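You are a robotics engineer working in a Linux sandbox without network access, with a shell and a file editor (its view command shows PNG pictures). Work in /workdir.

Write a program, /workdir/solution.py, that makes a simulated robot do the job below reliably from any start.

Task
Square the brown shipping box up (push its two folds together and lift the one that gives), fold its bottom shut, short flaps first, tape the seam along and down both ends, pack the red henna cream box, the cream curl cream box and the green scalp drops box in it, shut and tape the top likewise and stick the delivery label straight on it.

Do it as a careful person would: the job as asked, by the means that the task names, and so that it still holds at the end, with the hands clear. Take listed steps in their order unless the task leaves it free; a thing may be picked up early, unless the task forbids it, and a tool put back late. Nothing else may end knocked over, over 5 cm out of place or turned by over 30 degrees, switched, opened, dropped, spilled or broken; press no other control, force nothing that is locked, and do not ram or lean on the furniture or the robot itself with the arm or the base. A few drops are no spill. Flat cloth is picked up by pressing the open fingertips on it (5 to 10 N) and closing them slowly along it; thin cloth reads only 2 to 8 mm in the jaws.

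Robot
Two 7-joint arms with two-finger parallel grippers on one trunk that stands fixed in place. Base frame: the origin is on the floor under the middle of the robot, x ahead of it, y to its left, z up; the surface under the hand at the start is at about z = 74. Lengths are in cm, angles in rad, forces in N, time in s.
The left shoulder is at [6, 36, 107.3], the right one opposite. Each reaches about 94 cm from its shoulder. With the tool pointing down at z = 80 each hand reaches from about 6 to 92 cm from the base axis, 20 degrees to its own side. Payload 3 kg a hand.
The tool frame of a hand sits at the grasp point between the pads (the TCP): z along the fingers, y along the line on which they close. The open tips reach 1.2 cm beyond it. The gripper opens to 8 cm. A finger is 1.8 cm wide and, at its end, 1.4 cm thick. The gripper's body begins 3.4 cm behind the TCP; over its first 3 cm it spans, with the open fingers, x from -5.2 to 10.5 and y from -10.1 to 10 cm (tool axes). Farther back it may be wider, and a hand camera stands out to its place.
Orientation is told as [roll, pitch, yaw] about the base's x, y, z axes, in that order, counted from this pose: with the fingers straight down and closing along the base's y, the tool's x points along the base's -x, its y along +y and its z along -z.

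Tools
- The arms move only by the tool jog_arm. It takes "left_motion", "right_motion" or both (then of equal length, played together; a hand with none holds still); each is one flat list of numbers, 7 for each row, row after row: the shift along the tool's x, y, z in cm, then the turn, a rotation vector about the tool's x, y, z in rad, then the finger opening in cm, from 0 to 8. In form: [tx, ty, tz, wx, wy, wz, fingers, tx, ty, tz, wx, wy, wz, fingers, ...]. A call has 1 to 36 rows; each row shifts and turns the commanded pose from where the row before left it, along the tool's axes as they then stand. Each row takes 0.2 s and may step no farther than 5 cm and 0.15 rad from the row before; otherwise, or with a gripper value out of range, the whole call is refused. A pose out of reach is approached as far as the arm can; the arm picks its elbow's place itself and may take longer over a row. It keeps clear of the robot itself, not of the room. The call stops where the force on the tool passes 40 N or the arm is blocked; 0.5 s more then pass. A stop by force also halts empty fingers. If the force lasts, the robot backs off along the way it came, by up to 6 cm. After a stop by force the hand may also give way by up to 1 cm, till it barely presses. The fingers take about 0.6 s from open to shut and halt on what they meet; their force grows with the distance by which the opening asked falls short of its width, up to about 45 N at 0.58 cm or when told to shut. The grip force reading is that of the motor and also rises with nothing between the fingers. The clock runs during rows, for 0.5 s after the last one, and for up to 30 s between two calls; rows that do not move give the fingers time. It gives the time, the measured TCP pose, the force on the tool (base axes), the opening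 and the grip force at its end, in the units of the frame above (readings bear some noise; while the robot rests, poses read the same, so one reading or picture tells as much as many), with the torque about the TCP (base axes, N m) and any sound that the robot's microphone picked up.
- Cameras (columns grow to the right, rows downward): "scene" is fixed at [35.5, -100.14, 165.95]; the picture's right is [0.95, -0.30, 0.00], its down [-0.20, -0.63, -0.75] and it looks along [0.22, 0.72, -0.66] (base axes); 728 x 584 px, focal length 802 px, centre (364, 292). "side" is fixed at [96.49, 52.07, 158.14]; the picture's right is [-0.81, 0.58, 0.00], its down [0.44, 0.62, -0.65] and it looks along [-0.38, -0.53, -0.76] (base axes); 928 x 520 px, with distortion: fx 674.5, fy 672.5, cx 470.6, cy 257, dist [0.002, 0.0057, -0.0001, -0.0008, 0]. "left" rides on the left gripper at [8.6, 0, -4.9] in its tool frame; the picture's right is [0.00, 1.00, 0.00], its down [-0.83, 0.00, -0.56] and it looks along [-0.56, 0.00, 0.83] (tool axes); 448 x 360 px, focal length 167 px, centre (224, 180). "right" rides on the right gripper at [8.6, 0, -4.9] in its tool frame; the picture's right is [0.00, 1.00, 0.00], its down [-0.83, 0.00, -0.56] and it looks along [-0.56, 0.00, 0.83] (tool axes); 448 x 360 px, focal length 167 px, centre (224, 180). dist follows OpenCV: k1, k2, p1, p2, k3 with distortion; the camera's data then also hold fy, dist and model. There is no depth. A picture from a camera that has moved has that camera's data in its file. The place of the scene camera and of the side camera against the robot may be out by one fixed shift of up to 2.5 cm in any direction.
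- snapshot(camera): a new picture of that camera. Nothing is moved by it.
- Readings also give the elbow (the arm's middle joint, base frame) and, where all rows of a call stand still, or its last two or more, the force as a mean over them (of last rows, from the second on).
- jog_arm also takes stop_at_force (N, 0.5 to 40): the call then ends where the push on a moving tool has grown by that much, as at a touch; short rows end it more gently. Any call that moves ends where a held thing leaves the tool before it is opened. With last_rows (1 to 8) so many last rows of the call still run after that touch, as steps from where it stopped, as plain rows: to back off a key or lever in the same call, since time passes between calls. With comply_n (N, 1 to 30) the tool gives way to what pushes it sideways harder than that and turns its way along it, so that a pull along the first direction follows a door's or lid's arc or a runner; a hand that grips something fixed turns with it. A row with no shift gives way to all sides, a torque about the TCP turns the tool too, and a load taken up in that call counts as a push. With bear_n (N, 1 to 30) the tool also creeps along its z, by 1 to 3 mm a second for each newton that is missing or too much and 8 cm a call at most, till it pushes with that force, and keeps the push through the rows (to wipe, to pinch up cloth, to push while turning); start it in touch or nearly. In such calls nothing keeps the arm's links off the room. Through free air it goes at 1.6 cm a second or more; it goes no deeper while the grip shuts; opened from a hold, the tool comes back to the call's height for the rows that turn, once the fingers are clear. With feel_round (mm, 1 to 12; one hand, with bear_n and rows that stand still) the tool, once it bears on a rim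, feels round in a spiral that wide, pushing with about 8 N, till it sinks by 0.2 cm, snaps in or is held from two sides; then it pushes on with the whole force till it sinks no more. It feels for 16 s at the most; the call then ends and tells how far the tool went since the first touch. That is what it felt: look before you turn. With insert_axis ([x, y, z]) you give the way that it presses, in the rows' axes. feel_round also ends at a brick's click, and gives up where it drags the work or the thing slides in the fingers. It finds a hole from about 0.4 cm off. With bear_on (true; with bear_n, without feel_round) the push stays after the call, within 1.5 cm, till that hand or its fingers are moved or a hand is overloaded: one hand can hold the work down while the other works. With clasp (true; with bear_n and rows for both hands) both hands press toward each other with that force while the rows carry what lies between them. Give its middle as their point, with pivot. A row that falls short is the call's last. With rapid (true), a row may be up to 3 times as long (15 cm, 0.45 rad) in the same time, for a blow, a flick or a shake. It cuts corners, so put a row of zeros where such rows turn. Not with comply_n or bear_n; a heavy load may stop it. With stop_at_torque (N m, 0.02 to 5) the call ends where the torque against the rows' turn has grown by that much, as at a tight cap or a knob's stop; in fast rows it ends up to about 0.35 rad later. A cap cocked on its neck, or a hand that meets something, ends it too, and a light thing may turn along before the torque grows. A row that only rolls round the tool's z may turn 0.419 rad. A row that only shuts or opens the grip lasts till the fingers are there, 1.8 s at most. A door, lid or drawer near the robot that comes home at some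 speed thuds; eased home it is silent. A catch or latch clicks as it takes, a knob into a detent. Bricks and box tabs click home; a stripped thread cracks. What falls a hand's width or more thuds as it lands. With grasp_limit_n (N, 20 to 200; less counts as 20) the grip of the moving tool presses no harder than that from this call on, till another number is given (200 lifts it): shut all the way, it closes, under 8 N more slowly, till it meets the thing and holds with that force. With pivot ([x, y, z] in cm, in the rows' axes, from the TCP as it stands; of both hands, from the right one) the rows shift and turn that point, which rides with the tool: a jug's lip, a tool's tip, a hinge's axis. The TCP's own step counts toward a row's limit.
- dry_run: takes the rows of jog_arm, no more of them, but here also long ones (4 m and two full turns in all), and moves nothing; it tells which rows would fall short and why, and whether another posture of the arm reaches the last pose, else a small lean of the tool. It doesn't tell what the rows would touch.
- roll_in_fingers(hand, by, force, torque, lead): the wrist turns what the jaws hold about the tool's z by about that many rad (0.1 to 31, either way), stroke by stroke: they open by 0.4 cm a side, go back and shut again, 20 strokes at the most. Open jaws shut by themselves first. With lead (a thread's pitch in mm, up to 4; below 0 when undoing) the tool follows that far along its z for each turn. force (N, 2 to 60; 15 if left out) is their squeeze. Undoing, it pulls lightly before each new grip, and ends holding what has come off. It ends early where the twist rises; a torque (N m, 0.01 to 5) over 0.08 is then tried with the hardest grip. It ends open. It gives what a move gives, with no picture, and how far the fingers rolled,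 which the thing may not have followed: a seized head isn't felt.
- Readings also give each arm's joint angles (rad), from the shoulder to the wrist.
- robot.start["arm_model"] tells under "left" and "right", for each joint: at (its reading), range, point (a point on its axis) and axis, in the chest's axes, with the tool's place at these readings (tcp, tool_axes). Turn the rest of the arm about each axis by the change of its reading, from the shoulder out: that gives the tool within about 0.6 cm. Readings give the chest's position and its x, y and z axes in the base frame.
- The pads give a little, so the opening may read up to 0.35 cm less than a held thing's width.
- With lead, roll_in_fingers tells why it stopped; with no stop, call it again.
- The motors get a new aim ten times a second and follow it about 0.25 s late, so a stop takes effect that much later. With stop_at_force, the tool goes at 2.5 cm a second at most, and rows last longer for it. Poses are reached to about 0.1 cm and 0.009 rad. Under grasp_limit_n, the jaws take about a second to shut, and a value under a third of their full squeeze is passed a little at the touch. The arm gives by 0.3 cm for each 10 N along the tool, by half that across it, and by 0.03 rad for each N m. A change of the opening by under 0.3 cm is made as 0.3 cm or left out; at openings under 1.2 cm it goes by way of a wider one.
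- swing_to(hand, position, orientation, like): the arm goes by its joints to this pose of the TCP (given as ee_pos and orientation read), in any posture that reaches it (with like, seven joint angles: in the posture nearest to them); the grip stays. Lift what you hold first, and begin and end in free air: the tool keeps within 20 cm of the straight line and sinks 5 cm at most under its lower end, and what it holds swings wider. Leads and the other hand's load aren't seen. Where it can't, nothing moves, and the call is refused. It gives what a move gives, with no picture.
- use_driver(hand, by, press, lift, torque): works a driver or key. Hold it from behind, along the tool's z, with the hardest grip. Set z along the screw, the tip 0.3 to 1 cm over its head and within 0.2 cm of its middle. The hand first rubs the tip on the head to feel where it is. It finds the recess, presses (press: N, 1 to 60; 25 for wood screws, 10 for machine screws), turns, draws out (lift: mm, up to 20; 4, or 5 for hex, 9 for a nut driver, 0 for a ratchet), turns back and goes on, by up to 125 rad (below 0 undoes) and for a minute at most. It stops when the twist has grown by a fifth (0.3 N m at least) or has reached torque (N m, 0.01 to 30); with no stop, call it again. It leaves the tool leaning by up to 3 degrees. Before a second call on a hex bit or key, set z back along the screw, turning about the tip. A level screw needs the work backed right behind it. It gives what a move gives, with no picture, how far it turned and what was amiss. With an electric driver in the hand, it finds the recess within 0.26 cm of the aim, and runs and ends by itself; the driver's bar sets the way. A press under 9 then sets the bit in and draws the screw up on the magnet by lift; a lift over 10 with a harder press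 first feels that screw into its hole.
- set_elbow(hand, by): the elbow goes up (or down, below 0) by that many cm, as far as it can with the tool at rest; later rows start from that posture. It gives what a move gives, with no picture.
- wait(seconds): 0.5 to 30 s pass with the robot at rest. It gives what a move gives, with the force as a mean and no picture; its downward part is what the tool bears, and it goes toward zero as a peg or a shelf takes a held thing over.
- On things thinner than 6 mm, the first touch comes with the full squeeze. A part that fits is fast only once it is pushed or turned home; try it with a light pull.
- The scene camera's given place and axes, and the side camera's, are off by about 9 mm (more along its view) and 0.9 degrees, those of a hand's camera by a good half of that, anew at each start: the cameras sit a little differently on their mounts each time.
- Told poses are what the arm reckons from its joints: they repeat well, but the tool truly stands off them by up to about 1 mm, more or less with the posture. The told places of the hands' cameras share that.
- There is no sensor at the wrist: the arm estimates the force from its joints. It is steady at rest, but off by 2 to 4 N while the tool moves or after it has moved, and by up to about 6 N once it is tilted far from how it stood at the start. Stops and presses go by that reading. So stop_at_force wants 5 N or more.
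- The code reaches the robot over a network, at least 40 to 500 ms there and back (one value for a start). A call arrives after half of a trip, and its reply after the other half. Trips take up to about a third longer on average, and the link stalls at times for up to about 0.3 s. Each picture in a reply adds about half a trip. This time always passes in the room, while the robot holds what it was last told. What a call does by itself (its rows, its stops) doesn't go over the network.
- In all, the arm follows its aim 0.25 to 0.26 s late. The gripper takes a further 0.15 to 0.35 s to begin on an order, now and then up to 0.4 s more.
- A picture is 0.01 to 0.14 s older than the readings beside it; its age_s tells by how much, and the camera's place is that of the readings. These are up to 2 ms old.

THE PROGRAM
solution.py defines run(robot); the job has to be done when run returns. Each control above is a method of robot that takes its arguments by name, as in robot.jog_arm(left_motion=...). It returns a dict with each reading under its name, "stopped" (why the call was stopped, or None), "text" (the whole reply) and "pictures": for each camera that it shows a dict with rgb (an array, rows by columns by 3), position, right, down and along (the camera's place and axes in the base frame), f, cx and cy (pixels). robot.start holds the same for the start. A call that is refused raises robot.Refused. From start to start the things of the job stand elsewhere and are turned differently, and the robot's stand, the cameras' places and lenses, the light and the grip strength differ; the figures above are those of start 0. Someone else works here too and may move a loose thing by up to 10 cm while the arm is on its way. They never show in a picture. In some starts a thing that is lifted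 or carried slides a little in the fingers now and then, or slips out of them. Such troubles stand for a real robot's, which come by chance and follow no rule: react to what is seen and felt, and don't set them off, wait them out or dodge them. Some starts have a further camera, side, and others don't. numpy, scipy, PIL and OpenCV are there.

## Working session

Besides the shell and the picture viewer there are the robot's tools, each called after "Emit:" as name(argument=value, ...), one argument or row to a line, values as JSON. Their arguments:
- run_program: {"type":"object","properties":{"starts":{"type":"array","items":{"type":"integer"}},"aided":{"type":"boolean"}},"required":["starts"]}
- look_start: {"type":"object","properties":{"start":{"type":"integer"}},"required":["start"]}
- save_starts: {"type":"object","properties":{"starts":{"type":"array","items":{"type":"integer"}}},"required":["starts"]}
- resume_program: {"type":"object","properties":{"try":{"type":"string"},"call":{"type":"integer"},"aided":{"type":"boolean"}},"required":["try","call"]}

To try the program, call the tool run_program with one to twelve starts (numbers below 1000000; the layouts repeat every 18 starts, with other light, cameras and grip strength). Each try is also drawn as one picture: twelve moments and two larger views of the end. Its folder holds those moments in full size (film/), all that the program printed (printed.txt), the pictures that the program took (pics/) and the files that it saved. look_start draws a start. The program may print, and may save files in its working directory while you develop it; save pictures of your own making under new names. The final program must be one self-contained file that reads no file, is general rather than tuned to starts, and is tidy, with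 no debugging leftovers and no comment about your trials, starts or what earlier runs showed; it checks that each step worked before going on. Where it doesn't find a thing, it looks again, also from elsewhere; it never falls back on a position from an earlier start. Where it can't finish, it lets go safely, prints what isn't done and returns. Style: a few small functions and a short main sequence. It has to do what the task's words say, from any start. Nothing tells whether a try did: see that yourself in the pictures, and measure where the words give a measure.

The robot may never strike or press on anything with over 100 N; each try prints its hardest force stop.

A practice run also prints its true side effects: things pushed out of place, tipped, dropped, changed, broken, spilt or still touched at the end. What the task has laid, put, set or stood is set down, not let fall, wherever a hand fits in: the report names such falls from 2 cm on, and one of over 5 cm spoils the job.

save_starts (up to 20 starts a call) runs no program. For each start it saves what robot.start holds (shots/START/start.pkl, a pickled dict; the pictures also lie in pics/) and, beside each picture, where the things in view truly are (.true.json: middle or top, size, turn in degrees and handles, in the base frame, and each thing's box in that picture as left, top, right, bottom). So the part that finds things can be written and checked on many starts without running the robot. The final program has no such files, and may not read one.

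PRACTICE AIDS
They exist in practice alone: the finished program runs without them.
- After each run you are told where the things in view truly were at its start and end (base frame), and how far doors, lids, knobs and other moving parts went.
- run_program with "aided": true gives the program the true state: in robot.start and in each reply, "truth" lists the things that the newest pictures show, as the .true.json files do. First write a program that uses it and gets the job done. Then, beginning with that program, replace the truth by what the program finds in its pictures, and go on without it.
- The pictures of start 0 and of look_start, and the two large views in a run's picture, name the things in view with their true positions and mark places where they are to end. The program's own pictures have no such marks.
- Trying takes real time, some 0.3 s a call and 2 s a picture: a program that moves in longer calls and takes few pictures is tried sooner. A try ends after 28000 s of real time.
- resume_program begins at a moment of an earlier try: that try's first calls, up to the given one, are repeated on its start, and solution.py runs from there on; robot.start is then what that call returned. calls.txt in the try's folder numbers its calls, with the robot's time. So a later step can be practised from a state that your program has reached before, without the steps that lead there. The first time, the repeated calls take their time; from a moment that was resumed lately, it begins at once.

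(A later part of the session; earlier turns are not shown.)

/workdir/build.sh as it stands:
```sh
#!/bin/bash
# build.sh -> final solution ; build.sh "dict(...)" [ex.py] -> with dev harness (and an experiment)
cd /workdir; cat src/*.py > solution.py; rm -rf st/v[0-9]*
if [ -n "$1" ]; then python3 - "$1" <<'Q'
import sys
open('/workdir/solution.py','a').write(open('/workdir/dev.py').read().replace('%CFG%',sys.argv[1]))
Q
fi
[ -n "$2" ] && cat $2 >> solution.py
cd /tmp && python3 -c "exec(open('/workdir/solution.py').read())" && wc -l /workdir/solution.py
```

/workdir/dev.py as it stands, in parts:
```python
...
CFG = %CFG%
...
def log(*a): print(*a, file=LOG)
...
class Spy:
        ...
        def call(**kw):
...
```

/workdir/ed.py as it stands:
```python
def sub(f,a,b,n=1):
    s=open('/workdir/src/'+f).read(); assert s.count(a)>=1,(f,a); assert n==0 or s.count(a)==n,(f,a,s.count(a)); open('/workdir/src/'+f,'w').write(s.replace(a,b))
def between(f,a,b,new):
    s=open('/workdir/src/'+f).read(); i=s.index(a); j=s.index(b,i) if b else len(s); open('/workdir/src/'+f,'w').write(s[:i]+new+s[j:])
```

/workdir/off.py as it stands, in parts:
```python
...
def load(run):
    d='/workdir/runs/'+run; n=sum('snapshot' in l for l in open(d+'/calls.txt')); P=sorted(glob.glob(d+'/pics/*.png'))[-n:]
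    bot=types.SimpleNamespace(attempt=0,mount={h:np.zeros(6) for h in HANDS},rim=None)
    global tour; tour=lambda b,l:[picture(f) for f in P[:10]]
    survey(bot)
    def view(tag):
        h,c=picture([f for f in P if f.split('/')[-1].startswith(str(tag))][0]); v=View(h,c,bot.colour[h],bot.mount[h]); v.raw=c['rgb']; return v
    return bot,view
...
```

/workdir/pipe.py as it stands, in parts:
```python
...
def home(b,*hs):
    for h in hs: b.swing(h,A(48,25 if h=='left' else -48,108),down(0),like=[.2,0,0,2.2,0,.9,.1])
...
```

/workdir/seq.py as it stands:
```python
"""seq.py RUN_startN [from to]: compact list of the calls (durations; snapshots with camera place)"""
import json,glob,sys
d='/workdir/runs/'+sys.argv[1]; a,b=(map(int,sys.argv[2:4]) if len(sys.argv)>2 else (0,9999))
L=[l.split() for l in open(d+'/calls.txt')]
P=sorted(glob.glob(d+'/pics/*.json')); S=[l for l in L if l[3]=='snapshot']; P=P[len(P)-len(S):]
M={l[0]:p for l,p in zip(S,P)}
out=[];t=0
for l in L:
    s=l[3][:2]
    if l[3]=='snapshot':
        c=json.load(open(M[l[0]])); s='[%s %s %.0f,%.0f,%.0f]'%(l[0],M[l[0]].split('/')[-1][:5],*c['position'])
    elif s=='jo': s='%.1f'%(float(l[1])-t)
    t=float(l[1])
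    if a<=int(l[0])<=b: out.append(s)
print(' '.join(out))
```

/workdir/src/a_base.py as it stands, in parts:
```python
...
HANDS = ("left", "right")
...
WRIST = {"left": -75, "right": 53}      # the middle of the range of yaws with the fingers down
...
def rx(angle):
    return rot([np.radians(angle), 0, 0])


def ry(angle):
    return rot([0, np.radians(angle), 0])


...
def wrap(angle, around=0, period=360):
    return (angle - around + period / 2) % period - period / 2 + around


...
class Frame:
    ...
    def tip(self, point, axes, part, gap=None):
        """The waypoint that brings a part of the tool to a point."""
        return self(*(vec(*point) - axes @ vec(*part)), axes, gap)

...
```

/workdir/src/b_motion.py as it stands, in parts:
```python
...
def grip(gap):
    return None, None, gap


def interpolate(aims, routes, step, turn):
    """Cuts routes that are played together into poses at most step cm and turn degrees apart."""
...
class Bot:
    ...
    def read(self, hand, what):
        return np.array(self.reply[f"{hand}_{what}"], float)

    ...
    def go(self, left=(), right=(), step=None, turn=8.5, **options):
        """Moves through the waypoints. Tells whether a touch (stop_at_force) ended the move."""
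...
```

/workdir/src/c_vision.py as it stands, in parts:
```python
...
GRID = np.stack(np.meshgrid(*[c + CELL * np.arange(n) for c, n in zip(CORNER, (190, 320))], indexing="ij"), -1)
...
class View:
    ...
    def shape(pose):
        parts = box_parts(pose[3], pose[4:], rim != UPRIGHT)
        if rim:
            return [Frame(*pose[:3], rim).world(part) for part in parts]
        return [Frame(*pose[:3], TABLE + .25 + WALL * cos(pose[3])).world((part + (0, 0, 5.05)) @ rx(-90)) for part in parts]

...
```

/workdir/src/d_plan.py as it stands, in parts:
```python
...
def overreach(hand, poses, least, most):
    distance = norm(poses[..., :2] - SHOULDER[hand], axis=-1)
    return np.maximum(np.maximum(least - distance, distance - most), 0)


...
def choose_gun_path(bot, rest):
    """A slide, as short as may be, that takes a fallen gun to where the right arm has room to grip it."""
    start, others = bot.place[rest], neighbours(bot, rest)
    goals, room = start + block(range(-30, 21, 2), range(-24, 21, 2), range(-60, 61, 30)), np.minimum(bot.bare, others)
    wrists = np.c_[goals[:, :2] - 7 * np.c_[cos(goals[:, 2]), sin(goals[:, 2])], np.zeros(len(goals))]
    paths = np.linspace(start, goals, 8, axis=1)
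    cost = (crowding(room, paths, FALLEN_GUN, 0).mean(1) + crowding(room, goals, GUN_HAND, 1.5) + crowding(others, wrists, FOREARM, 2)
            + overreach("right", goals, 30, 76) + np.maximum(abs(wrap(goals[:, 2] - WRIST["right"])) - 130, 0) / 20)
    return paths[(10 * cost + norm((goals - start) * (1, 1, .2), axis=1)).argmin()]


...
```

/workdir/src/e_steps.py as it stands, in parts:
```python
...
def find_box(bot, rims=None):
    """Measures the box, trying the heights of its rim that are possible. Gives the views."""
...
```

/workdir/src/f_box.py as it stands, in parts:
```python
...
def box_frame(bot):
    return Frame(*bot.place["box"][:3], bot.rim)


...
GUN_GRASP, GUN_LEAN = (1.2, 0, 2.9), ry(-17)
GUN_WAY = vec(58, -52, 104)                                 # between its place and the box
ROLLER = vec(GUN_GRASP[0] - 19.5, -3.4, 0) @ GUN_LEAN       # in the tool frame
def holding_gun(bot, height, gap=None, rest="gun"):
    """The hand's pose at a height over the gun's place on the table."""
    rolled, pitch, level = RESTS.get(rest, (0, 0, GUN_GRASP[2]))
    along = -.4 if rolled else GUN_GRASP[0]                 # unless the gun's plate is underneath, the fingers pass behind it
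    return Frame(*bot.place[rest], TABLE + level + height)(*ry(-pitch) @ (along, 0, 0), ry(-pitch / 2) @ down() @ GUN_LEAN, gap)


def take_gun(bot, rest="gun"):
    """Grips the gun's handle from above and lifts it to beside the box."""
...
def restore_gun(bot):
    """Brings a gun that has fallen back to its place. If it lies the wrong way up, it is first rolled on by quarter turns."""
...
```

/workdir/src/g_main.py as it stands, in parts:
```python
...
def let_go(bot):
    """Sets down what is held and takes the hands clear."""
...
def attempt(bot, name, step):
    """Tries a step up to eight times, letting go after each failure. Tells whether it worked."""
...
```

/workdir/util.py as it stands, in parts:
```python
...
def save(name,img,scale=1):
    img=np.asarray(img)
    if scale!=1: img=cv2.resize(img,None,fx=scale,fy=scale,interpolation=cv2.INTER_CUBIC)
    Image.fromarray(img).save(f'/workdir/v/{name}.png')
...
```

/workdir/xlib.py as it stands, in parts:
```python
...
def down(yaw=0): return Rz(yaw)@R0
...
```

View /workdir/runs/107_start216/film.png

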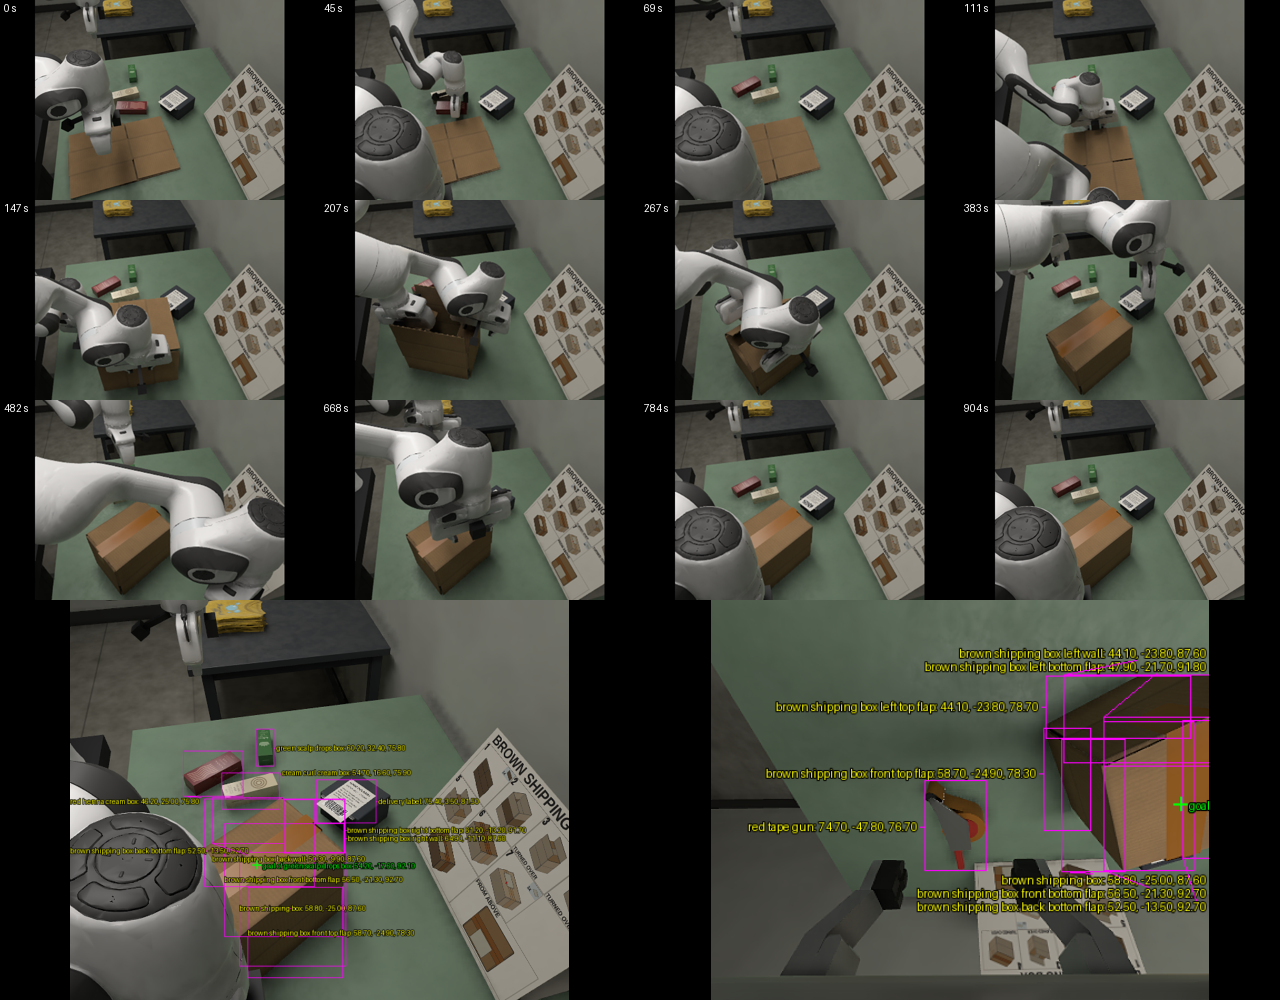

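```bash
cd /workdir && python3 - <<'E'
from PIL import Image, ImageDraw
import glob
tags=[213,215,217,221,223,250,257,259,266,269,271,303]
S=Image.new('RGB',(4*448,3*360))
for i,t in enumerate(tags):
    f=glob.glob(f'runs/107_start216/pics/{t}_*.png')[0]
    im=Image.open(f).convert('RGB'); ImageDraw.Draw(im).text((3,3),str(t),fill='yellow'); S.paste(im,((i%4)*448,(i//4)*360))
S.save('x.png')
E
sed -n 180,236p runs/107_start216/calls.txt | cut -c1-150 | head -70
```

```text
180 423.8 s snapshot
181 427.1 s jog_arm
182 431.6 s jog_arm
183 432.0 s snapshot
184 433.8 s jog_arm
185 434.2 s snapshot
186 436.6 s jog_arm
187 438.8 s jog_arm
188 440.4 s jog_arm
189 442.1 s jog_arm
190 443.8 s jog_arm
191 447.0 s jog_arm
192 451.7 s swing_to
193 454.1 s swing_to
194 455.3 s jog_arm
195 455.6 s snapshot
196 456.1 s snapshot
197 459.4 s jog_arm
198 459.7 s snapshot
199 460.2 s snapshot
200 463.2 s jog_arm
201 463.5 s snapshot
202 464.0 s snapshot
203 467.6 s jog_arm
204 468.0 s snapshot
205 468.5 s snapshot
206 471.5 s jog_arm
207 471.9 s snapshot
208 472.4 s snapshot
209 481.8 s jog_arm
210 482.1 s snapshot
211 485.5 s jog_arm
212 485.9 s snapshot
213 489.3 s jog_arm
214 489.6 s snapshot
215 493.0 s jog_arm
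216 497.6 s jog_arm
217 498.0 s snapshot
218 499.9 s jog_arm
219 500.2 s snapshot
220 503.2 s jog_arm
221 505.6 s jog_arm
222 507.3 s jog_arm
223 509.8 s jog_arm
224 511.9 s jog_arm
225 512.3 s snapshot
226 513.6 s jog_arm
227 519.7 s jog_arm
228 520.1 s snapshot
229 522.0 s jog_arm
230 522.4 s snapshot
231 524.3 s jog_arm
232 526.0 s jog_arm
233 527.3 s jog_arm
234 528.5 s jog_arm
235 533.1 s swing_to
236 538.4 s swing_to
```

View /workdir/x.png

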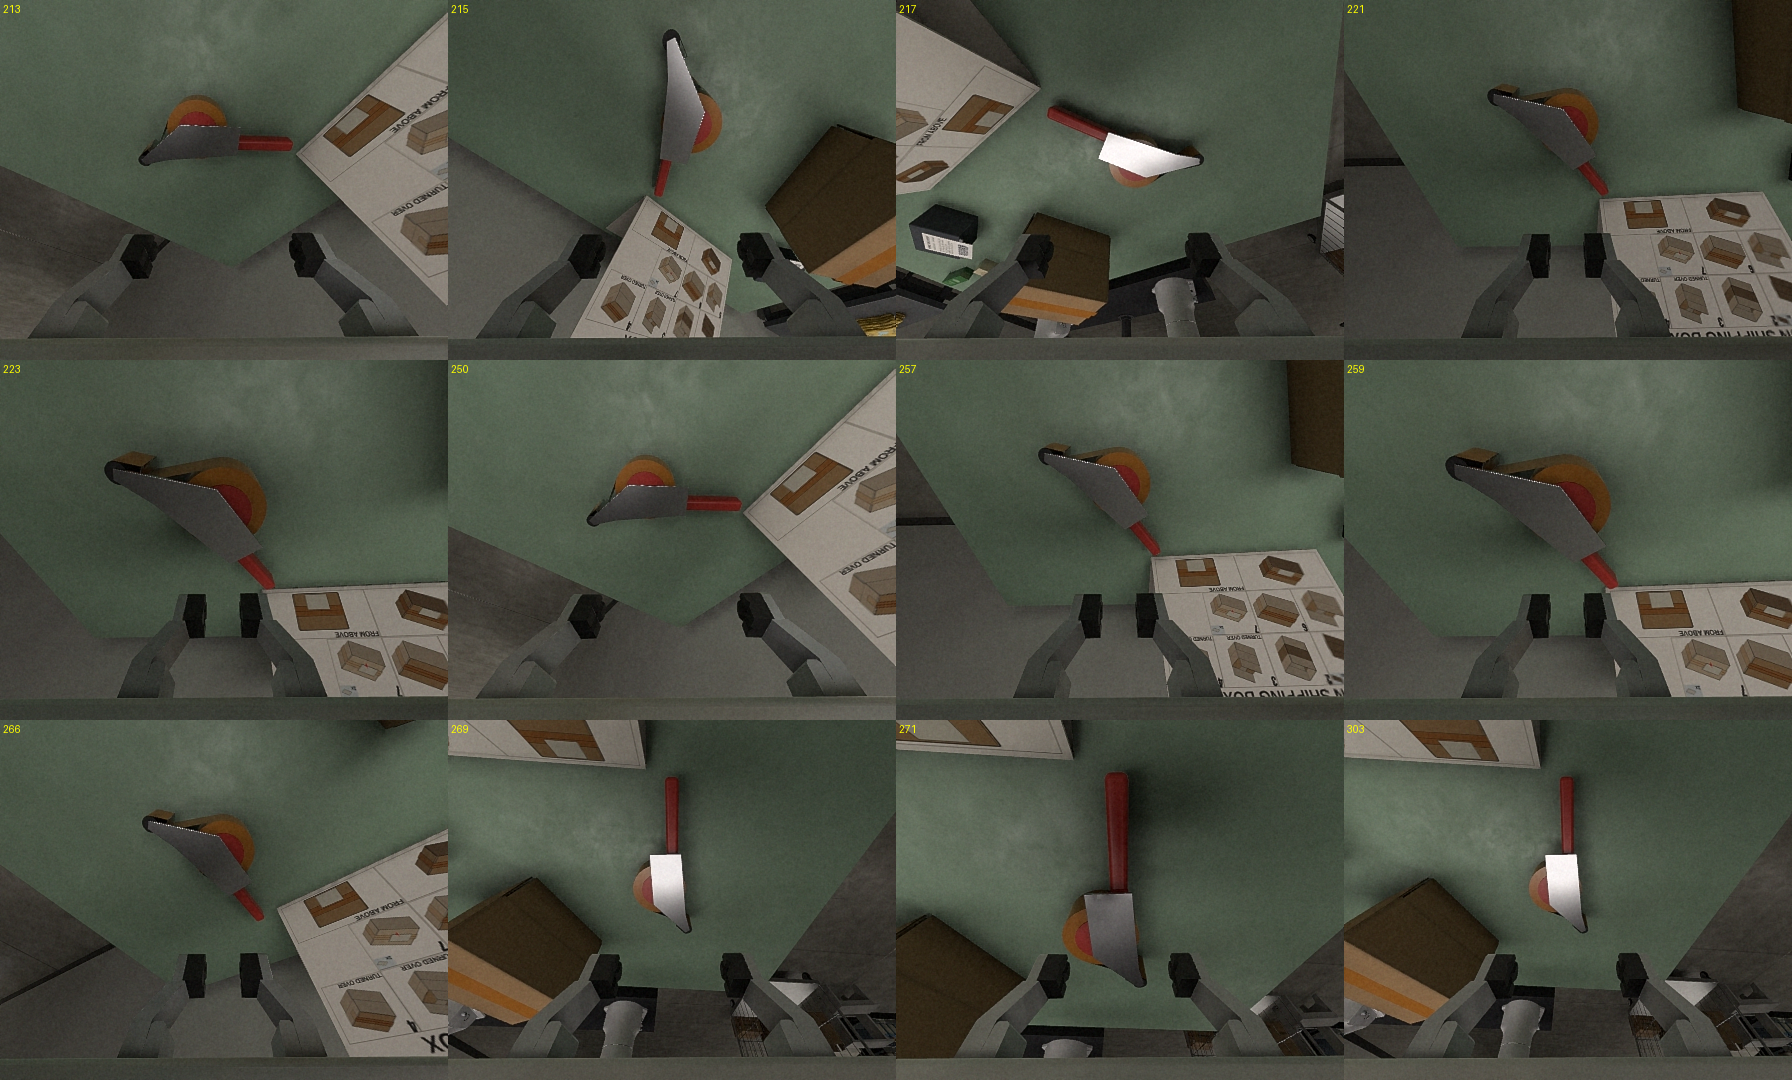

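```bash
cd /workdir && cat > solution.py <<'E'
def run(robot):
    def show(R):
        print(' | '.join(l for l in R['text'].split('\n') if not l.startswith(('left','chest'))))
        for t in R.get('truth') or []:
            if 'gun' in t['name']: print(t)
    show(robot.start)
    show(robot.jog_arm(right_motion=[0,0,0,0,0,0,2]*4, bear_n=10))
    robot.snapshot(camera='right'); robot.snapshot(camera='scene')
E
```

```text
(no output)
```

Emit:
resume_program(
  try="107_start216",
  call=187,
  aided=true,
)

```text
start 216: the program ran to its end; ended at 442 s after 3 calls; force stops 0; side effects: order gun is still touched; picture: runs/108_start216/film.png
truly, at the start (base frame, cm): brown shipping box middle [58.4, -13.1, 74.2], turned -175.0 degrees; red henna cream box middle [56.9, 7.8, 75.8], turned -102.0 degrees; brown shipping box inside top [58.0, -8.7, 82.8], turned -175.0 degrees; cream curl cream box middle [54.7, 16.6, 75.9], turned -81.0 degrees; green scalp drops box middle [60.2, 32.4, 75.8], turned 177.0 degrees; delivery label middle [75.4, 3.5, 81.5], turned -58.0 degrees; brown shipping box back top flap middle [42.2, -23.8, 75.2], turned to 0.0 degrees (shut 90.0, open 0.0); brown shipping box back wall middle [41.5, -14.5, 75.2], turned to 178.0 degrees (shut 90.0, open 0.0); brown shipping box front top flap middle [59.2, -22.5, 74.2], turned to 0.0 degrees (shut 90.0, open 0.0); brown shipping box left top flap middle [62.6, -21.8, 74.9], turned to 0.0 degrees (shut 90.0, open 0.0); brown shipping box back bottom flap middle [40.7, -5.1, 75.2], turned to 0.0 degrees (shut 90.0, open 0.0); brown shipping box left wall middle [61.9, -12.8, 74.9], turned to 2.0 degrees (shut 90.0, open 0.0); brown shipping box right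 bottom flap middle [37.2, -5.8, 74.5], turned to -0.0 degrees (shut 90.0, open 0.0); brown shipping box front bottom flap middle [57.6, -3.8, 74.2], turned to 0.0 degrees (shut 90.0, open 0.0); brown shipping box left bottom flap middle [61.2, -3.9, 74.9], turned to 0.0 degrees (shut 90.0, open 0.0)
truly, at the end (base frame, cm): brown shipping box middle [58.8, -25.0, 87.6], turned 32.0 degrees; red henna cream box middle [46.2, 25.0, 75.8], turned 120.0 degrees; brown shipping box inside top [54.2, -17.6, 92.1], turned 32.0 degrees; cream curl cream box middle [54.7, 16.6, 75.9], turned -81.0 degrees; green scalp drops box middle [60.2, 32.4, 75.8], turned 177.0 degrees; delivery label middle [75.4, 3.5, 81.5], turned -58.0 degrees; red tape gun middle [74.1, -50.4, 76.9], turned -144.0 degrees; brown shipping box back bottom flap middle [52.5, -13.5, 92.7], turned to 90.5 degrees (shut 90.0, open 0.0); brown shipping box back wall middle [50.3, -9.9, 87.6], turned to 92.3 degrees (shut 90.0, open 0.0); brown shipping box right bottom flap middle [61.2, -13.2, 91.7], turned to 98.3 degrees (shut 90.0, open 0.0); brown shipping box right wall middle [64.9, -11.1, 87.6], turned to 87.7 degrees (shut 90.0, open 0.0); brown shipping box front top flap middle [58.7, -24.9, 78.3], turned to 1.1 degrees (shut 90.0, open 0.0); brown shipping box front bottom flap middle [56.5, -21.3, 92.7], turned to 90.4 degrees (shut 90.0, open 0.0); brown shipping box back top flap middle [50.3, -9.9, 78.3], turned to 0.9 degrees (shut 90.0, open 0.0); brown shipping box left bottom flap middle [47.9, -21.7, 91.8], turned to 96.9 degrees (shut 90.0, open 0.0); label feeder middle [77.6, 4.8, 77.7], turned -58.0 degrees
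truly, parts that move: brown shipping box back top flap turns from 90 (shut) to 0 (open) degrees: 0 at the start, -0.9 to 2.1 on the way, 0.9 at the end; brown shipping box back wall turns from 90 (shut) to 0 (open) degrees: 178 at the start, 80.2 to 178 on the way, 92.3 at the end; brown shipping box front top flap turns from 90 (shut) to 0 (open) degrees: 0 at the start, -0.3 to 2.6 on the way, 1.1 at the end; brown shipping box left top flap turns from 90 (shut) to 0 (open) degrees: 0 at the start, 0 to 0 on the way, 0 at the end; brown shipping box back bottom flap turns from 90 (shut) to 0 (open) degrees: 0 at the start, -7.5 to 90.6 on the way, 90.5 at the end; brown shipping box left wall turns from 90 (shut) to 0 (open) degrees: 2 at the start, 2 to 99.8 on the way, 87.7 at the end; brown shipping box right bottom flap turns from 90 (shut) to 0 (open) degrees: -0 at the start, -0 to 146.6 on the way, 98.3 at the end; brown shipping box front bottom flap turns from 90 (shut) to 0 (open) degrees: 0 at the start, -4.4 to 90.4 on the way, 90.4 at the end
t: 438.8 | right_ee_pos: [70.08, -51.72, 81.22] | right_orientation: [0.002, 0.002, 0.009] | right_force: [-0.5, 1.9, -0.2] | right_ft_torque: [-0.15, 0.09, -0.1] | right_finger_gap: 1.98 | right_grip_force: 0.0 | right_joint angles: [-0.127, 0.695, -0.122, 1.763, 0.126, 0.693, -0.328] | right_elbow: [32.19, -40.42, 126.29] | right joints allow a turn about the tool's z of: [2.793, -3.84] | stopped in row 7 (right hand): the force on the tool changed by as much as was asked; the commanded pose now lies on the row's line, as far along as the tool got
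{'name': 'red tape gun', 'centre': [73.9, -50.4, 76.7], 'size': [30.7, 12.5, 5.8], 'yaw': -144.0, 'tilt': 176, 'foot_top_z': [72.8, 80.7], 'handles': [[82.5, -46.3, 76.2]]}
t: 440.4 | right_ee_pos: [70.1, -51.72, 81.03] | right_orientation: [0.0, -0.002, 0.009] | right_force: [-1.4, 2.1, 7.4] | right_mean force: [-2.46, 2.0, 7.39] | right_ft_torque: [-0.48, 0.22, 0.08] | right_finger_gap: 1.98 | right_grip_force: 0.1 | right_joint angles: [-0.127, 0.7, -0.122, 1.763, 0.124, 0.686, -0.326] | right_elbow: [32.31, -40.41, 126.2] | right joints allow a turn about the tool's z of: [2.793, -3.84]
{'name': 'red tape gun', 'centre': [74.1, -50.4, 76.9], 'size': [30.7, 12.5, 5.8], 'yaw': -144.0, 'tilt': 180, 'foot_top_z': [74.0, 79.8], 'handles': [[82.7, -46.3, 76.9]]}
```

```bash
cd /workdir && python3 - <<'E'
exec(open('ed.py').read())
sub('d_plan.py','''            + overreach("right", goals, 30, 76) + np.maximum(abs(wrap(goals[:, 2] - WRIST["right"])) - 130, 0) / 20)''',
'''            + overreach("right", goals, 30, 76) + overreach("right", wrists, 0, 73 - 2 * bot.attempt)
            + np.maximum(abs(wrap(goals[:, 2] - WRIST["right"])) - 130, 0) / 20)''')
E
cat > mkstate.py <<'E'
"""mkstate.py RUN_startN step: writes stateK.pkl (survey only) for a run without the harness"""
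import sys, pickle
exec(open('/workdir/off.py').read())
bot,view=load(sys.argv[1])
state=dict(bot.__dict__); state.update(holding=None,gun_astray=False,depth=0,zone=np.zeros(GRID.shape[:2],bool))
pickle.dump((state,0,{}),open(f'/workdir/runs/{sys.argv[1]}/state{sys.argv[2]}.pkl','wb'))
print({k:v.round(1) for k,v in bot.place.items()},bot.work,bot.taping)
E
python3 mkstate.py 107_start216 6
cat > ex.py <<'E'

def stress(bot):
    import zlib
    rng = np.random.default_rng(CFG.get('seed', 0) + int(os.getcwd().split('start')[-1]))
    def recover(tag):
        log('--', tag); n = N[0]
        def step(b):
            try: restore_gun(b)
            except Exception as e:
                log('XX', ' <- '.join(f'{f.name}:{f.lineno}' for f in traceback.extract_tb(e.__traceback__)[::-1][:-1]), repr(e)[:200]); raise
        ok = attempt(bot, tag, step); print(tag, 'ok' if ok else 'FAILED', 'calls', n, N[0], 'tries', bot.attempt + 1); bot.attempt = 0
        return ok
    if bot.gun_astray and not recover('first'): return
    find_box(bot); box = box_frame(bot)
    def rolling(*steps):
        return [box.tip((x, y, z), ry(-lean - 90) @ rx(-90) @ GUN_LEAN, ROLLER) for x, z, lean, y in steps]
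    for k in range(CFG.get('drops', 4)):
        bot.home(*HANDS); take_gun(bot)
        back = rng.random() < .6
        far = rolling((-10, 3, 15, -22) if back else (0, 0, 15, -24))
        way = [(GUN_WAY, down() @ GUN_LEAN, None)]
        if back: bot.go(right=far, step=3, turn=7); route = way + [holding_gun(bot, 12)]
        else: route = far
        poses = interpolate(bot.aim, {'right': route}, 4 if back else 3, 8.5 if back else 7)
        cut = int(rng.uniform(.0, .75 if back else 1) * len(poses))
        rows = [(p['right'][0], p['right'][1], 0 if i < cut else 5) for i, p in enumerate(poses[:cut + 4])] + [grip(5)] * 2
        bot.holding = None; bot.go(right=rows, step=4.5, turn=8.55); let_go(bot)
        if not recover(f'drop{k} back={back} {cut}/{len(poses)}'): return
EX[CFG['last']] = stress
E
./build.sh "dict(last=6, src='107', drops=4, at=(6,159,'bot.place.pop(\"flat\"); bot.place[\"box\"]=vec(54.5,-17.4,32,0,90,90,90,90); bot.rim=ON_FLAPS; bot.gun_astray=True; bot.place[\"red\"]=vec(46.2,25,30)'))" ex.py
```

```text
{'green': array([60.2, 32.5, 87. ]), 'cream': array([54.7, 16.6,  8.8]), 'red': array([ 56.8,   7.8, -12.7]), 'flat': array([  49.6,  -13.8, -175.4]), 'label': array([75.4,  3.5, 31.3]), 'gun': array([ 61.6, -61. ,   1.7])} [ 53. -15.   4.] [ 55. -17.  30.]
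1588 /workdir/solution.py
```

Emit:
resume_program(
  try="107_start216",
  call=159,
  aided=true,
)

```text
start 216: the program ran to its end; ended at 2131 s after 825 calls; force stops 0; side effects: none; picture: runs/109_start216/film.png
truly, at the start (base frame, cm): brown shipping box middle [58.4, -13.1, 74.2], turned -175.0 degrees; red henna cream box middle [56.9, 7.8, 75.8], turned -102.0 degrees; brown shipping box inside top [58.0, -8.7, 82.8], turned -175.0 degrees; cream curl cream box middle [54.7, 16.6, 75.9], turned -81.0 degrees; green scalp drops box middle [60.2, 32.4, 75.8], turned 177.0 degrees; delivery label middle [75.4, 3.5, 81.5], turned -58.0 degrees; brown shipping box back top flap middle [42.2, -23.8, 75.2], turned to 0.0 degrees (shut 90.0, open 0.0); brown shipping box back wall middle [41.5, -14.5, 75.2], turned to 178.0 degrees (shut 90.0, open 0.0); brown shipping box front top flap middle [59.2, -22.5, 74.2], turned to 0.0 degrees (shut 90.0, open 0.0); brown shipping box left top flap middle [62.6, -21.8, 74.9], turned to 0.0 degrees (shut 90.0, open 0.0); brown shipping box back bottom flap middle [40.7, -5.1, 75.2], turned to 0.0 degrees (shut 90.0, open 0.0); brown shipping box left wall middle [61.9, -12.8, 74.9], turned to 2.0 degrees (shut 90.0, open 0.0); brown shipping box right bottom flap middle [37.2, -5.8, 74.5], turned to -0.0 degrees (shut 90.0, open 0.0); brown shipping box front bottom flap middle [57.6, -3.8, 74.2], turned to 0.0 degrees (shut 90.0, open 0.0); brown shipping box left bottom flap middle [61.2, -3.9, 74.9], turned to 0.0 degrees (shut 90.0, open 0.0)
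truly, at the end (base frame, cm): brown shipping box middle [57.7, -21.6, 87.6], turned 32.0 degrees; red henna cream box middle [46.2, 25.0, 75.8], turned 120.0 degrees; brown shipping box inside top [53.1, -14.2, 92.1], turned 32.0 degrees; cream curl cream box middle [54.7, 16.6, 75.9], turned -81.0 degrees; green scalp drops box middle [60.2, 32.4, 75.8], turned 177.0 degrees; delivery label middle [75.4, 3.5, 81.5], turned -58.0 degrees; red tape gun middle [56.3, -51.7, 82.7], turned 3.0 degrees; brown shipping box left bottom flap middle [46.7, -18.4, 91.8], turned to 96.9 degrees (shut 90.0, open 0.0); brown shipping box front bottom flap middle [55.4, -17.9, 92.7], turned to 90.4 degrees (shut 90.0, open 0.0); brown shipping box left wall middle [43.0, -20.5, 87.6], turned to 87.7 degrees (shut 90.0, open 0.0); brown shipping box back wall middle [49.0, -6.6, 87.6], turned to 92.3 degrees (shut 90.0, open 0.0); brown shipping box back bottom flap middle [51.3, -10.2, 92.7], turned to 90.5 degrees (shut 90.0, open 0.0); brown shipping box right bottom flap middle [59.9, -9.7, 91.7], turned to 98.2 degrees (shut 90.0, open 0.0); brown shipping box left top flap middle [43.0, -20.5, 78.7], turned to 0.2 degrees (shut 90.0, open 0.0); brown shipping box front top flap middle [57.6, -21.5, 78.3], turned to 1.0 degrees (shut 90.0, open 0.0); brown shipping box right wall middle [63.6, -7.6, 87.6], turned to 87.7 degrees (shut 90.0, open 0.0)
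truly, parts that move: brown shipping box back top flap turns from 90 (shut) to 0 (open) degrees: 0 at the start, -0.9 to 2.1 on the way, 1.5 at the end; brown shipping box back wall turns from 90 (shut) to 0 (open) degrees: 178 at the start, 80.2 to 178 on the way, 92.3 at the end; brown shipping box front top flap turns from 90 (shut) to 0 (open) degrees: 0 at the start, -0.3 to 2.6 on the way, 1 at the end; brown shipping box left top flap turns from 90 (shut) to 0 (open) degrees: 0 at the start, 0 to 0.2 on the way, 0.2 at the end; brown shipping box back bottom flap turns from 90 (shut) to 0 (open) degrees: 0 at the start, -7.5 to 90.6 on the way, 90.5 at the end; brown shipping box left wall turns from 90 (shut) to 0 (open) degrees: 2 at the start, 2 to 99.8 on the way, 87.7 at the end; brown shipping box right bottom flap turns from 90 (shut) to 0 (open) degrees: -0 at the start, -0 to 146.6 on the way, 98.2 at the end; brown shipping box front bottom flap turns from 90 (shut) to 0 (open) degrees: 0 at the start, -4.4 to 90.4 on the way, 90.4 at the end
first ok calls 159 285 tries 1
drop0 back=False 10/14 ok calls 307 425 tries 1
drop1 back=True 7/17 ok calls 444 481 tries 1
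Trouble with drop2 back=False 13/14: the gun on its back does not stay in its place
Trouble with drop2 back=False 13/14: the gun on its back does not stay in its place
drop2 back=False 13/14 ok calls 499 711 tries 3
Trouble with drop3 back=True 5/17: the tape gun was not found
Trouble with drop3 back=True 5/17: the tape gun was not found
Trouble with drop3 back=True 5/17: the tape gun was not found
Trouble with drop3 back=True 5/17: the tape gun was not found
Trouble with drop3 back=True 5/17: the tape gun was not found
Trouble with drop3 back=True 5/17: the tape gun was not found
Trouble with drop3 back=True 5/17: the tape gun was not found
Trouble with drop3 back=True 5/17: the tape gun was not found
drop3 back=True 5/17 FAILED calls 730 984 tries 8
done 984 2130.2
```

```bash
cd /workdir && cat lg.sh; grep -n "^--\|XX" runs/109_start216/log.txt | cut -c1-160; awk '/^-- drop2/,/^-- drop3/' runs/109_start216/log.txt | grep -v "snap\|tour" | cut -c1-170 | head -70; ls runs/109_start216/pics | tail -14
```

```text
#!/bin/bash
# lg.sh RUN from to [width]: log lines between two call numbers
awk -v a=$2 -v b=$3 '/^#/{n=substr($1,2)+0} n>=a&&n<=b' /workdir/runs/$1/log.txt | grep -v " snap [lrs]" | sed 's/ jog_  */ /; s/ g8.0//g; s/ e 0,0,0 / /g' | cut -c1-${4:-190}
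3:-- first
226:-- drop0 back=False 10/14
432:-- drop1 back=True 7/17
507:-- drop2 back=False 13/14
667:XX close_in:777 <- take_gun:1124 <- restore_gun:1190 Trouble('the gun on its back does not stay in its place')
755:XX close_in:777 <- take_gun:1124 <- restore_gun:1190 Trouble('the gun on its back does not stay in its place')
889:-- drop3 back=True 5/17
1002:XX find_fallen_gun:1159 <- restore_gun:1188 Trouble('the tape gun was not found')
1047:XX find_fallen_gun:1159 <- restore_gun:1188 Trouble('the tape gun was not found')
1092:XX find_fallen_gun:1159 <- restore_gun:1188 Trouble('the tape gun was not found')
1137:XX find_fallen_gun:1159 <- restore_gun:1188 Trouble('the tape gun was not found')
1182:XX find_fallen_gun:1159 <- restore_gun:1188 Trouble('the tape gun was not found')
1227:XX find_fallen_gun:1159 <- restore_gun:1188 Trouble('the tape gun was not found')
1272:XX find_fallen_gun:1159 <- restore_gun:1188 Trouble('the tape gun was not found')
1317:XX find_fallen_gun:1159 <- restore_gun:1188 Trouble('the tape gun was not found')
-- drop2 back=False 13/14
    fit gun upside down 86.7,-25.3,-91.4 q0.61  t0.1
    fit gun upside down 86.9,-18.1,88.6 q0.39  t0.2
    fit gun upside down 76.0,-43.6,96.5 q0.12  t0.2
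    fit gun on its back 85.2,-24.4,-112.6 q0.45  t0.2
    fit gun on its back 89.8,-13.7,72.8 q0.28  t0.3
    fit gun on its back 78.2,-26.4,-69.1 q0.16  t0.2
    fit fallen gun 84.6,-24.9,-111.7 q0.38  t0.2
    fit fallen gun 86.8,-18.6,88.4 q0.33  t0.2
    fit fallen gun 83.8,-37.4,117.0 q0.20  t0.2
#515 find_fallen_gun:1156 jog_  |r 83.2,-26.5,104.0 e 0.1,-0.1,0 F -1,2,0 g8.0
#517 find_fallen_gun:1156 jog_  |r 83.7,-32.5,104.0 e 0.1,-0.1,0 F 1,3,0 g8.0
#519 find_fallen_gun:1156 jog_  |r 83.7,-31.8,104.0 e 0.1,-0.1,0 F 0,1,0 g8.0
    fit gun upside down 87.0,-25.4,-94.3 q0.62  t0.1
    fit gun upside down 87.7,-17.0,85.1 q0.30  t0.1
    fit gun upside down 81.5,-35.6,-95.2 q0.13  t0.1
    fit gun on its back 85.9,-24.8,-106.1 q0.18  t0.1
    fit gun on its back 88.1,-17.6,74.4 q0.10  t0.1
    fit gun on its back 80.6,-35.6,-95.6 q0.15  t0.1
    fit fallen gun 87.0,-26.1,-93.3 q0.25  t0.1
    fit fallen gun 87.5,-18.4,85.9 q0.35  t0.1
    fit fallen gun 81.6,-36.3,-92.1 q0.15  t0.1
#521 close_in:769 jog_  |r 83.7,-31.8,104.0 e 0.1,-0.1,0 F 0,1,0 g8.0
#522 close_in:772 jog_  |r 83.8,-34.3,103.3 e 0.1,-0.2,0.1 F -1,1,-1 g2.0
    fit gun upside down 86.9,-25.3,-93.4 q0.51  t0.0
    fit gun upside down 86.9,-25.3,-93.5 q0.50  t0.0
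    fit gun upside down 87.2,-19.4,87.8 q0.33  t0.0
    fit gun upside down 82.0,-38.6,-89.7 q0.16  t0.0
    fit gun upside down 87.0,-25.3,-92.9 q0.48  t0.0
#524 close_in:772 jog_  |r 83.8,-34.1,93.2 e 0.1,-0.1,0 F -1,2,1 g2.0 || W=88 rb=98 B 58.8,-25.0,87.6 y32 t90
    fit gun upside down 86.8,-25.3,-93.1 q0.58  t0.0
#526 slide:793 jog_  |r 83.7,-34.1,81.3 e 0,-0.1,0.1 F -1,3,1 g2.0
#527 slide:794 jog_  |r 83.7,-34.1,81.1 e 0,0,1.2 F 0,3,0 g2.0 !! stopped in row 8 (right hand): F changed by as much as was asked
#528 slide:796 jog_  |r 83.8,-34.1,81.0 e 0.1,0,0 F -4,3,10 g2.0
#529 slide:799 jog_  |r 76.7,-54.4,81.1 e 0.3,0.1,0 F 2,6,7 g2.0 || W=88 lb=97 rb=98 B 58.8,-25.0,87.6 y32 t90
#530 slide:801 jog_  |r 76.4,-54.5,102.3 e 0,0,-0.7 F 1,3,-2 g2.0
    fit gun upside down 75.2,-44.9,-61.3 q0.47  t0.0
    fit gun upside down 75.2,-44.9,-61.2 q0.47  t0.0
    fit gun upside down 70.8,-36.9,117.8 q0.30  t0.1
    fit gun upside down 76.5,-56.9,-60.3 q0.16  t0.0
    fit gun upside down 75.2,-44.9,-61.3 q0.47  t0.0
#532 close_in:769 jog_  |r 76.4,-54.5,103.8 e 0,0,0 F 2,2,-1 g2.0
#533 close_in:772 jog_  |r 75.0,-44.5,103.9 e 0.1,0,0.1 F 2,1,0 g6.0
    fit gun upside down 75.4,-45.0,-63.7 q0.69  t0.0
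#535 close_in:772 jog_  |r 75.3,-44.6,90.8 e 0.1,0.1,0 F 1,1,1 g6.0
    fit gun upside down 75.3,-44.6,-63.2 q0.91  t0.0
#537 take_gun:1126 jog_  |r 73.6,-41.2,88.2 e 0,0,-0.1 F 0,3,1 g4.5
#538 take_gun:1128 jog_  |r 75.2,-44.3,77.0 e 0.1,0,0.2 F 1,3,1 g4.5 || W=88 rb=98 B 58.8,-25.0,87.6 y32 t90
#539 take_gun:1130 jog_  |r 75.2,-44.3,77.0 e 0.1,0,0.2 F 1,3,1 g2.2/37
#540 take_gun:1135 jog_  |r 75.1,-44.1,104.1 e 0,0.1,0.1 F 0,2,-3 g2.2/37 T-0.22 H -5.83,-1.71,0.25 t176 || W=88 lb=97 rb=98 B 58.8,-25.0,87.6 y32 t90
#541 take_gun:1136 jog_  |r 58.0,-51.8,104.0 e 0,0.2,0 F 2,4,-4 g2.2/37 T-0.02 H -5.85,-1.76,0.25 t177
#542 roll_gun:1177 jog_  |r 48.0,-50.0,87.0 e 0,0,0 F 3,-3,-4 g2.2/37 T0.28 H -5.87,-1.80,0.32 t100
#543 roll_gun:1178 jog_  |r 48.1,-50.0,83.2 e 0.1,0,2.7 F 2,-3,-5 g2.2/37 T0.11 !! stopped in row 13 (right hand): F changed by as much as was asked H -5.93,-1.74,0.29 t1
#544 roll_gun:1179 jog_  |r 48.0,-50.0,83.2 e 0,0,0 F 2,-3,1 g8.0
#545 roll_gun:1180 jog_  |r 47.8,-47.9,108.0 e -0.2,0.1,0 F 0,2,1 g8.0
    fit gun upside down 42.2,-54.1,11.2 q0.22  t0.3
    fit gun upside down 60.7,-55.8,-170.2 q0.16  t0.3
    fit gun upside down 49.5,-63.8,95.0 q0.16  t0.3
    fit gun on its back 42.2,-53.9,9.0 q0.65  t0.2
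    fit gun on its back 60.6,-50.8,-172.1 q0.39  t0.2
    fit gun on its back 46.2,-59.9,49.0 q0.14  t0.2
    fit fallen gun 42.3,-55.3,-12.1 q0.26  t0.2
    fit fallen gun 59.6,-50.4,-169.4 q0.17  t0.3
    fit fallen gun 45.2,-61.4,30.4 q0.21  t0.2
#561 find_fallen_gun:1156 jog_  |r 43.5,-50.1,104.0 e -0.1,0,0 F 2,2,-0 g8.0
#563 find_fallen_gun:1156 jog_  |r 43.5,-56.2,104.0 e -0.1,0,0 F 0,4,0 g8.0
#565 find_fallen_gun:1156 jog_  |r 49.5,-55.2,104.0 e -0.1,0,0 F -1,2,0 g8.0
    fit gun upside down 43.1,-52.4,16.1 q0.27  t0.1
    fit gun upside down 35.8,-54.7,-172.6 q0.16  t0.1
    fit gun upside down 49.3,-52.2,12.3 q0.13  t0.1
984_left.json
984_left.png
985_right.json
985_right.png
987_left.json
987_left.png
988_right.json
988_right.png
991_right.json
991_right.png
993_right.json
993_right.png
995_right.json
995_right.png
```

```bash
cd /workdir && sed -n 640,668p runs/109_start216/log.txt | cut -c1-130; python3 seq.py 109_start216 560 600; python3 seq.py 109_start216 730 780; grep -n "^#72[0-9]\|^#730" runs/109_start216/log.txt | cut -c1-200
```

```text
#576 close_in:772 jog_  |r 42.1,-53.8,105.3 e -0.1,0,0 F 1,2,0 g6.0
#577 close_in:773 snap right
    fit gun on its back 42.5,-53.7,9.0 q0.70  t0.1
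#578 close_in:772 jog_  |r 42.1,-53.8,92.4 e 0,0,0 F 1,0,0 g6.0
#579 close_in:773 snap right
    fit gun on its back 42.1,-53.8,8.8 q0.52  t0.0
    fit gun on its back 42.1,-53.8,8.8 q0.52  t0.0
    fit gun on its back 35.7,-54.3,-174.5 q0.36  t0.0
    fit gun on its back 58.6,-50.9,-170.3 q0.71  t0.0
    fit gun on its back 58.5,-50.7,-169.2 q0.69  t0.0
#580 close_in:769 jog_  |r 42.0,-53.8,105.3 e -0.1,0,-0.1 F 1,1,-1 g6.0
#581 close_in:772 jog_  |r 58.9,-50.9,105.3 e -0.1,0,0 F -2,2,0 g6.0
#582 close_in:773 snap right
    fit gun on its back 60.7,-50.8,-171.5 q0.31  t0.0
    fit gun on its back 42.5,-53.7,8.7 q0.71  t0.0
    fit gun on its back 42.5,-53.7,8.5 q0.71  t0.0
#583 close_in:769 jog_  |r 58.9,-50.9,105.4 e -0.1,0,0 F -1,2,0 g6.0
#584 close_in:772 jog_  |r 42.1,-53.8,105.3 e 0,0,-0.1 F 2,1,-1 g6.0
#585 close_in:773 snap right
    fit gun on its back 42.4,-53.7,8.9 q0.65  t0.0
#586 close_in:772 jog_  |r 42.0,-53.8,92.3 e 0,0,0 F -1,1,2 g6.0
#587 close_in:773 snap right
    fit gun on its back 42.1,-53.8,8.7 q0.52  t0.0
    fit gun on its back 42.1,-53.8,8.8 q0.52  t0.0
    fit gun on its back 35.8,-54.9,-168.2 q0.38  t0.1
    fit gun on its back 58.5,-50.5,-168.0 q0.69  t0.0
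    fit gun on its back 58.6,-50.6,-168.9 q0.69  t0.0
XX close_in:777 <- take_gun:1124 <- restore_gun:1190 Trouble('the gun on its back does not stay in its place')
#588 let_go:1387 jog_  |l 56.0,8.0,104.0 e 0,0,0 F -2,-1,0 g8.0 |r 42.0,-53.8,92.3 e 0,0,-0.1 F 0,1,1 g7.2
878:#720 take_gun:1128 jog_  |r 62.6,-61.0,76.9 e -0.1,0.2,0 F 1,1,-1 g4.5
879:#721 take_gun:1130 jog_  |r 62.6,-60.9,76.9 e -0.1,0.2,0 F 0,2,0 g2.2/38
880:#722 take_gun:1135 jog_  |r 62.6,-60.9,87.9 e -0.1,0.2,-0.1 F 3,1,-5 g2.2/37 T-0.09 H -4.53,1.75,-0.07 t0
881:#723 take_gun:1136 jog_  |r 58.0,-51.9,103.9 e 0,0.1,-0.1 F 1,2,-4 g2.2/37 T-0.13 H -4.52,1.68,-0.08 t0
882:#724 stress:1581 jog_  |r 56.1,-42.1,114.3 e 0,0,0.1 F 1,-5,-6 g2.2/37 T-0.02 H -4.47,1.73,-0.10 t90
883:#725 stress:1586 jog_  |r 57.5,-49.5,106.6 e 0,0.1,0.1 F 0,1,-1 g5.0 !! heard: thud || W=88 lb=97 rb=98 B 57.7,-21.7,87.6 y32 t90
884:#726 let_go:1387 jog_  |l 48.0,25.0,108.0 e 0,0,0 F -1,-0,3 g8.0 |r 57.5,-49.5,106.6 e 0,0.1,0.1 F 0,0,-1 g6.2
885:#727 let_go:1389 jog_  |l 48.0,25.0,113.0 e 0,0,0 F -3,-2,0 g8.0 |r 57.6,-50.6,111.5 e 0,0,0 F 0,0,-2 g6.2
886:#728 let_go:1391 jog_  |l 48.0,25.0,113.0 e 0,0,0 F -3,-2,0 g8.0 |r 57.6,-50.6,111.4 e 0,0,0 F 0,0,-2 g8.0
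887:#729 let_go:1392 swin  |l 48.0,25.0,108.0 e  F -2,-1,2 g8.0
888:#730 let_go:1392 swin  |r 48.0,-48.0,107.9 e  F 2,2,0 g8.0Traceback (most recent call last):
  File "/workdir/seq.py", line 11, in <module>
    c=json.load(open(M[l[0]])); s='[%s %s %.0f,%.0f,%.0f]'%(l[0],M[l[0]].split('/')[-1][:5],*c['position'])
                     ~^^^^^^
KeyError: '161'
Traceback (most recent call last):
  File "/workdir/seq.py", line 11, in <module>
    c=json.load(open(M[l[0]])); s='[%s %s %.0f,%.0f,%.0f]'%(l[0],M[l[0]].split('/')[-1][:5],*c['position'])
                     ~^^^^^^
KeyError: '161'
```

```bash
cd /workdir && cat > sheet.py <<'E'
"""sheet.py RUN_startN call... : hand pictures of the harness's snapshot calls -> x.png"""
import sys, glob, re
from PIL import Image, ImageDraw
d='/workdir/runs/'+sys.argv[1]
snaps=[int(l.split()[0][1:]) for l in open(d+'/log.txt') if l.startswith('#') and ' snap ' in l]
P=sorted(glob.glob(d+'/pics/*.png'),key=lambda f:int(f.split('/')[-1].split('_')[0]))
M=dict(zip(snaps[::-1],P[::-1]))
tags=list(map(int,sys.argv[2:])); n=min(4,len(tags))
S=Image.new('RGB',(n*448,360*((len(tags)+n-1)//n)))
for i,t in enumerate(tags):
    im=Image.open(M[t]).convert('RGB').resize((448,360)); ImageDraw.Draw(im).text((3,3),str(t)+' '+M[t].split('/')[-1],fill='yellow'); S.paste(im,((i%n)*448,(i//n)*360))
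S.save('/workdir/x.png')
E
ls runs/109_start216/pics | wc -l; grep "^#\(73[0-9]\|74[0-9]\|75[0-9]\).*snap" runs/109_start216/log.txt | tr '\n' ' '; ls runs/109_start216/pics | sed -n '1p;2p;3p;4p'
```

```text
680
#732 tour:665 snap left #733 tour:665 snap right #735 tour:665 snap left #736 tour:665 snap right #738 tour:665 snap left #739 tour:665 snap right #741 tour:665 snap left #742 tour:665 snap right #744 tour:665 snap left #745 tour:665 snap right #747 find_fallen_gun:1157 snap right #749 find_fallen_gun:1157 snap right #751 find_fallen_gun:1157 snap right #754 close_in:773 snap right #756 close_in:773 snap right 1002_left.json
1002_left.png
1003_right.json
1003_right.png
```

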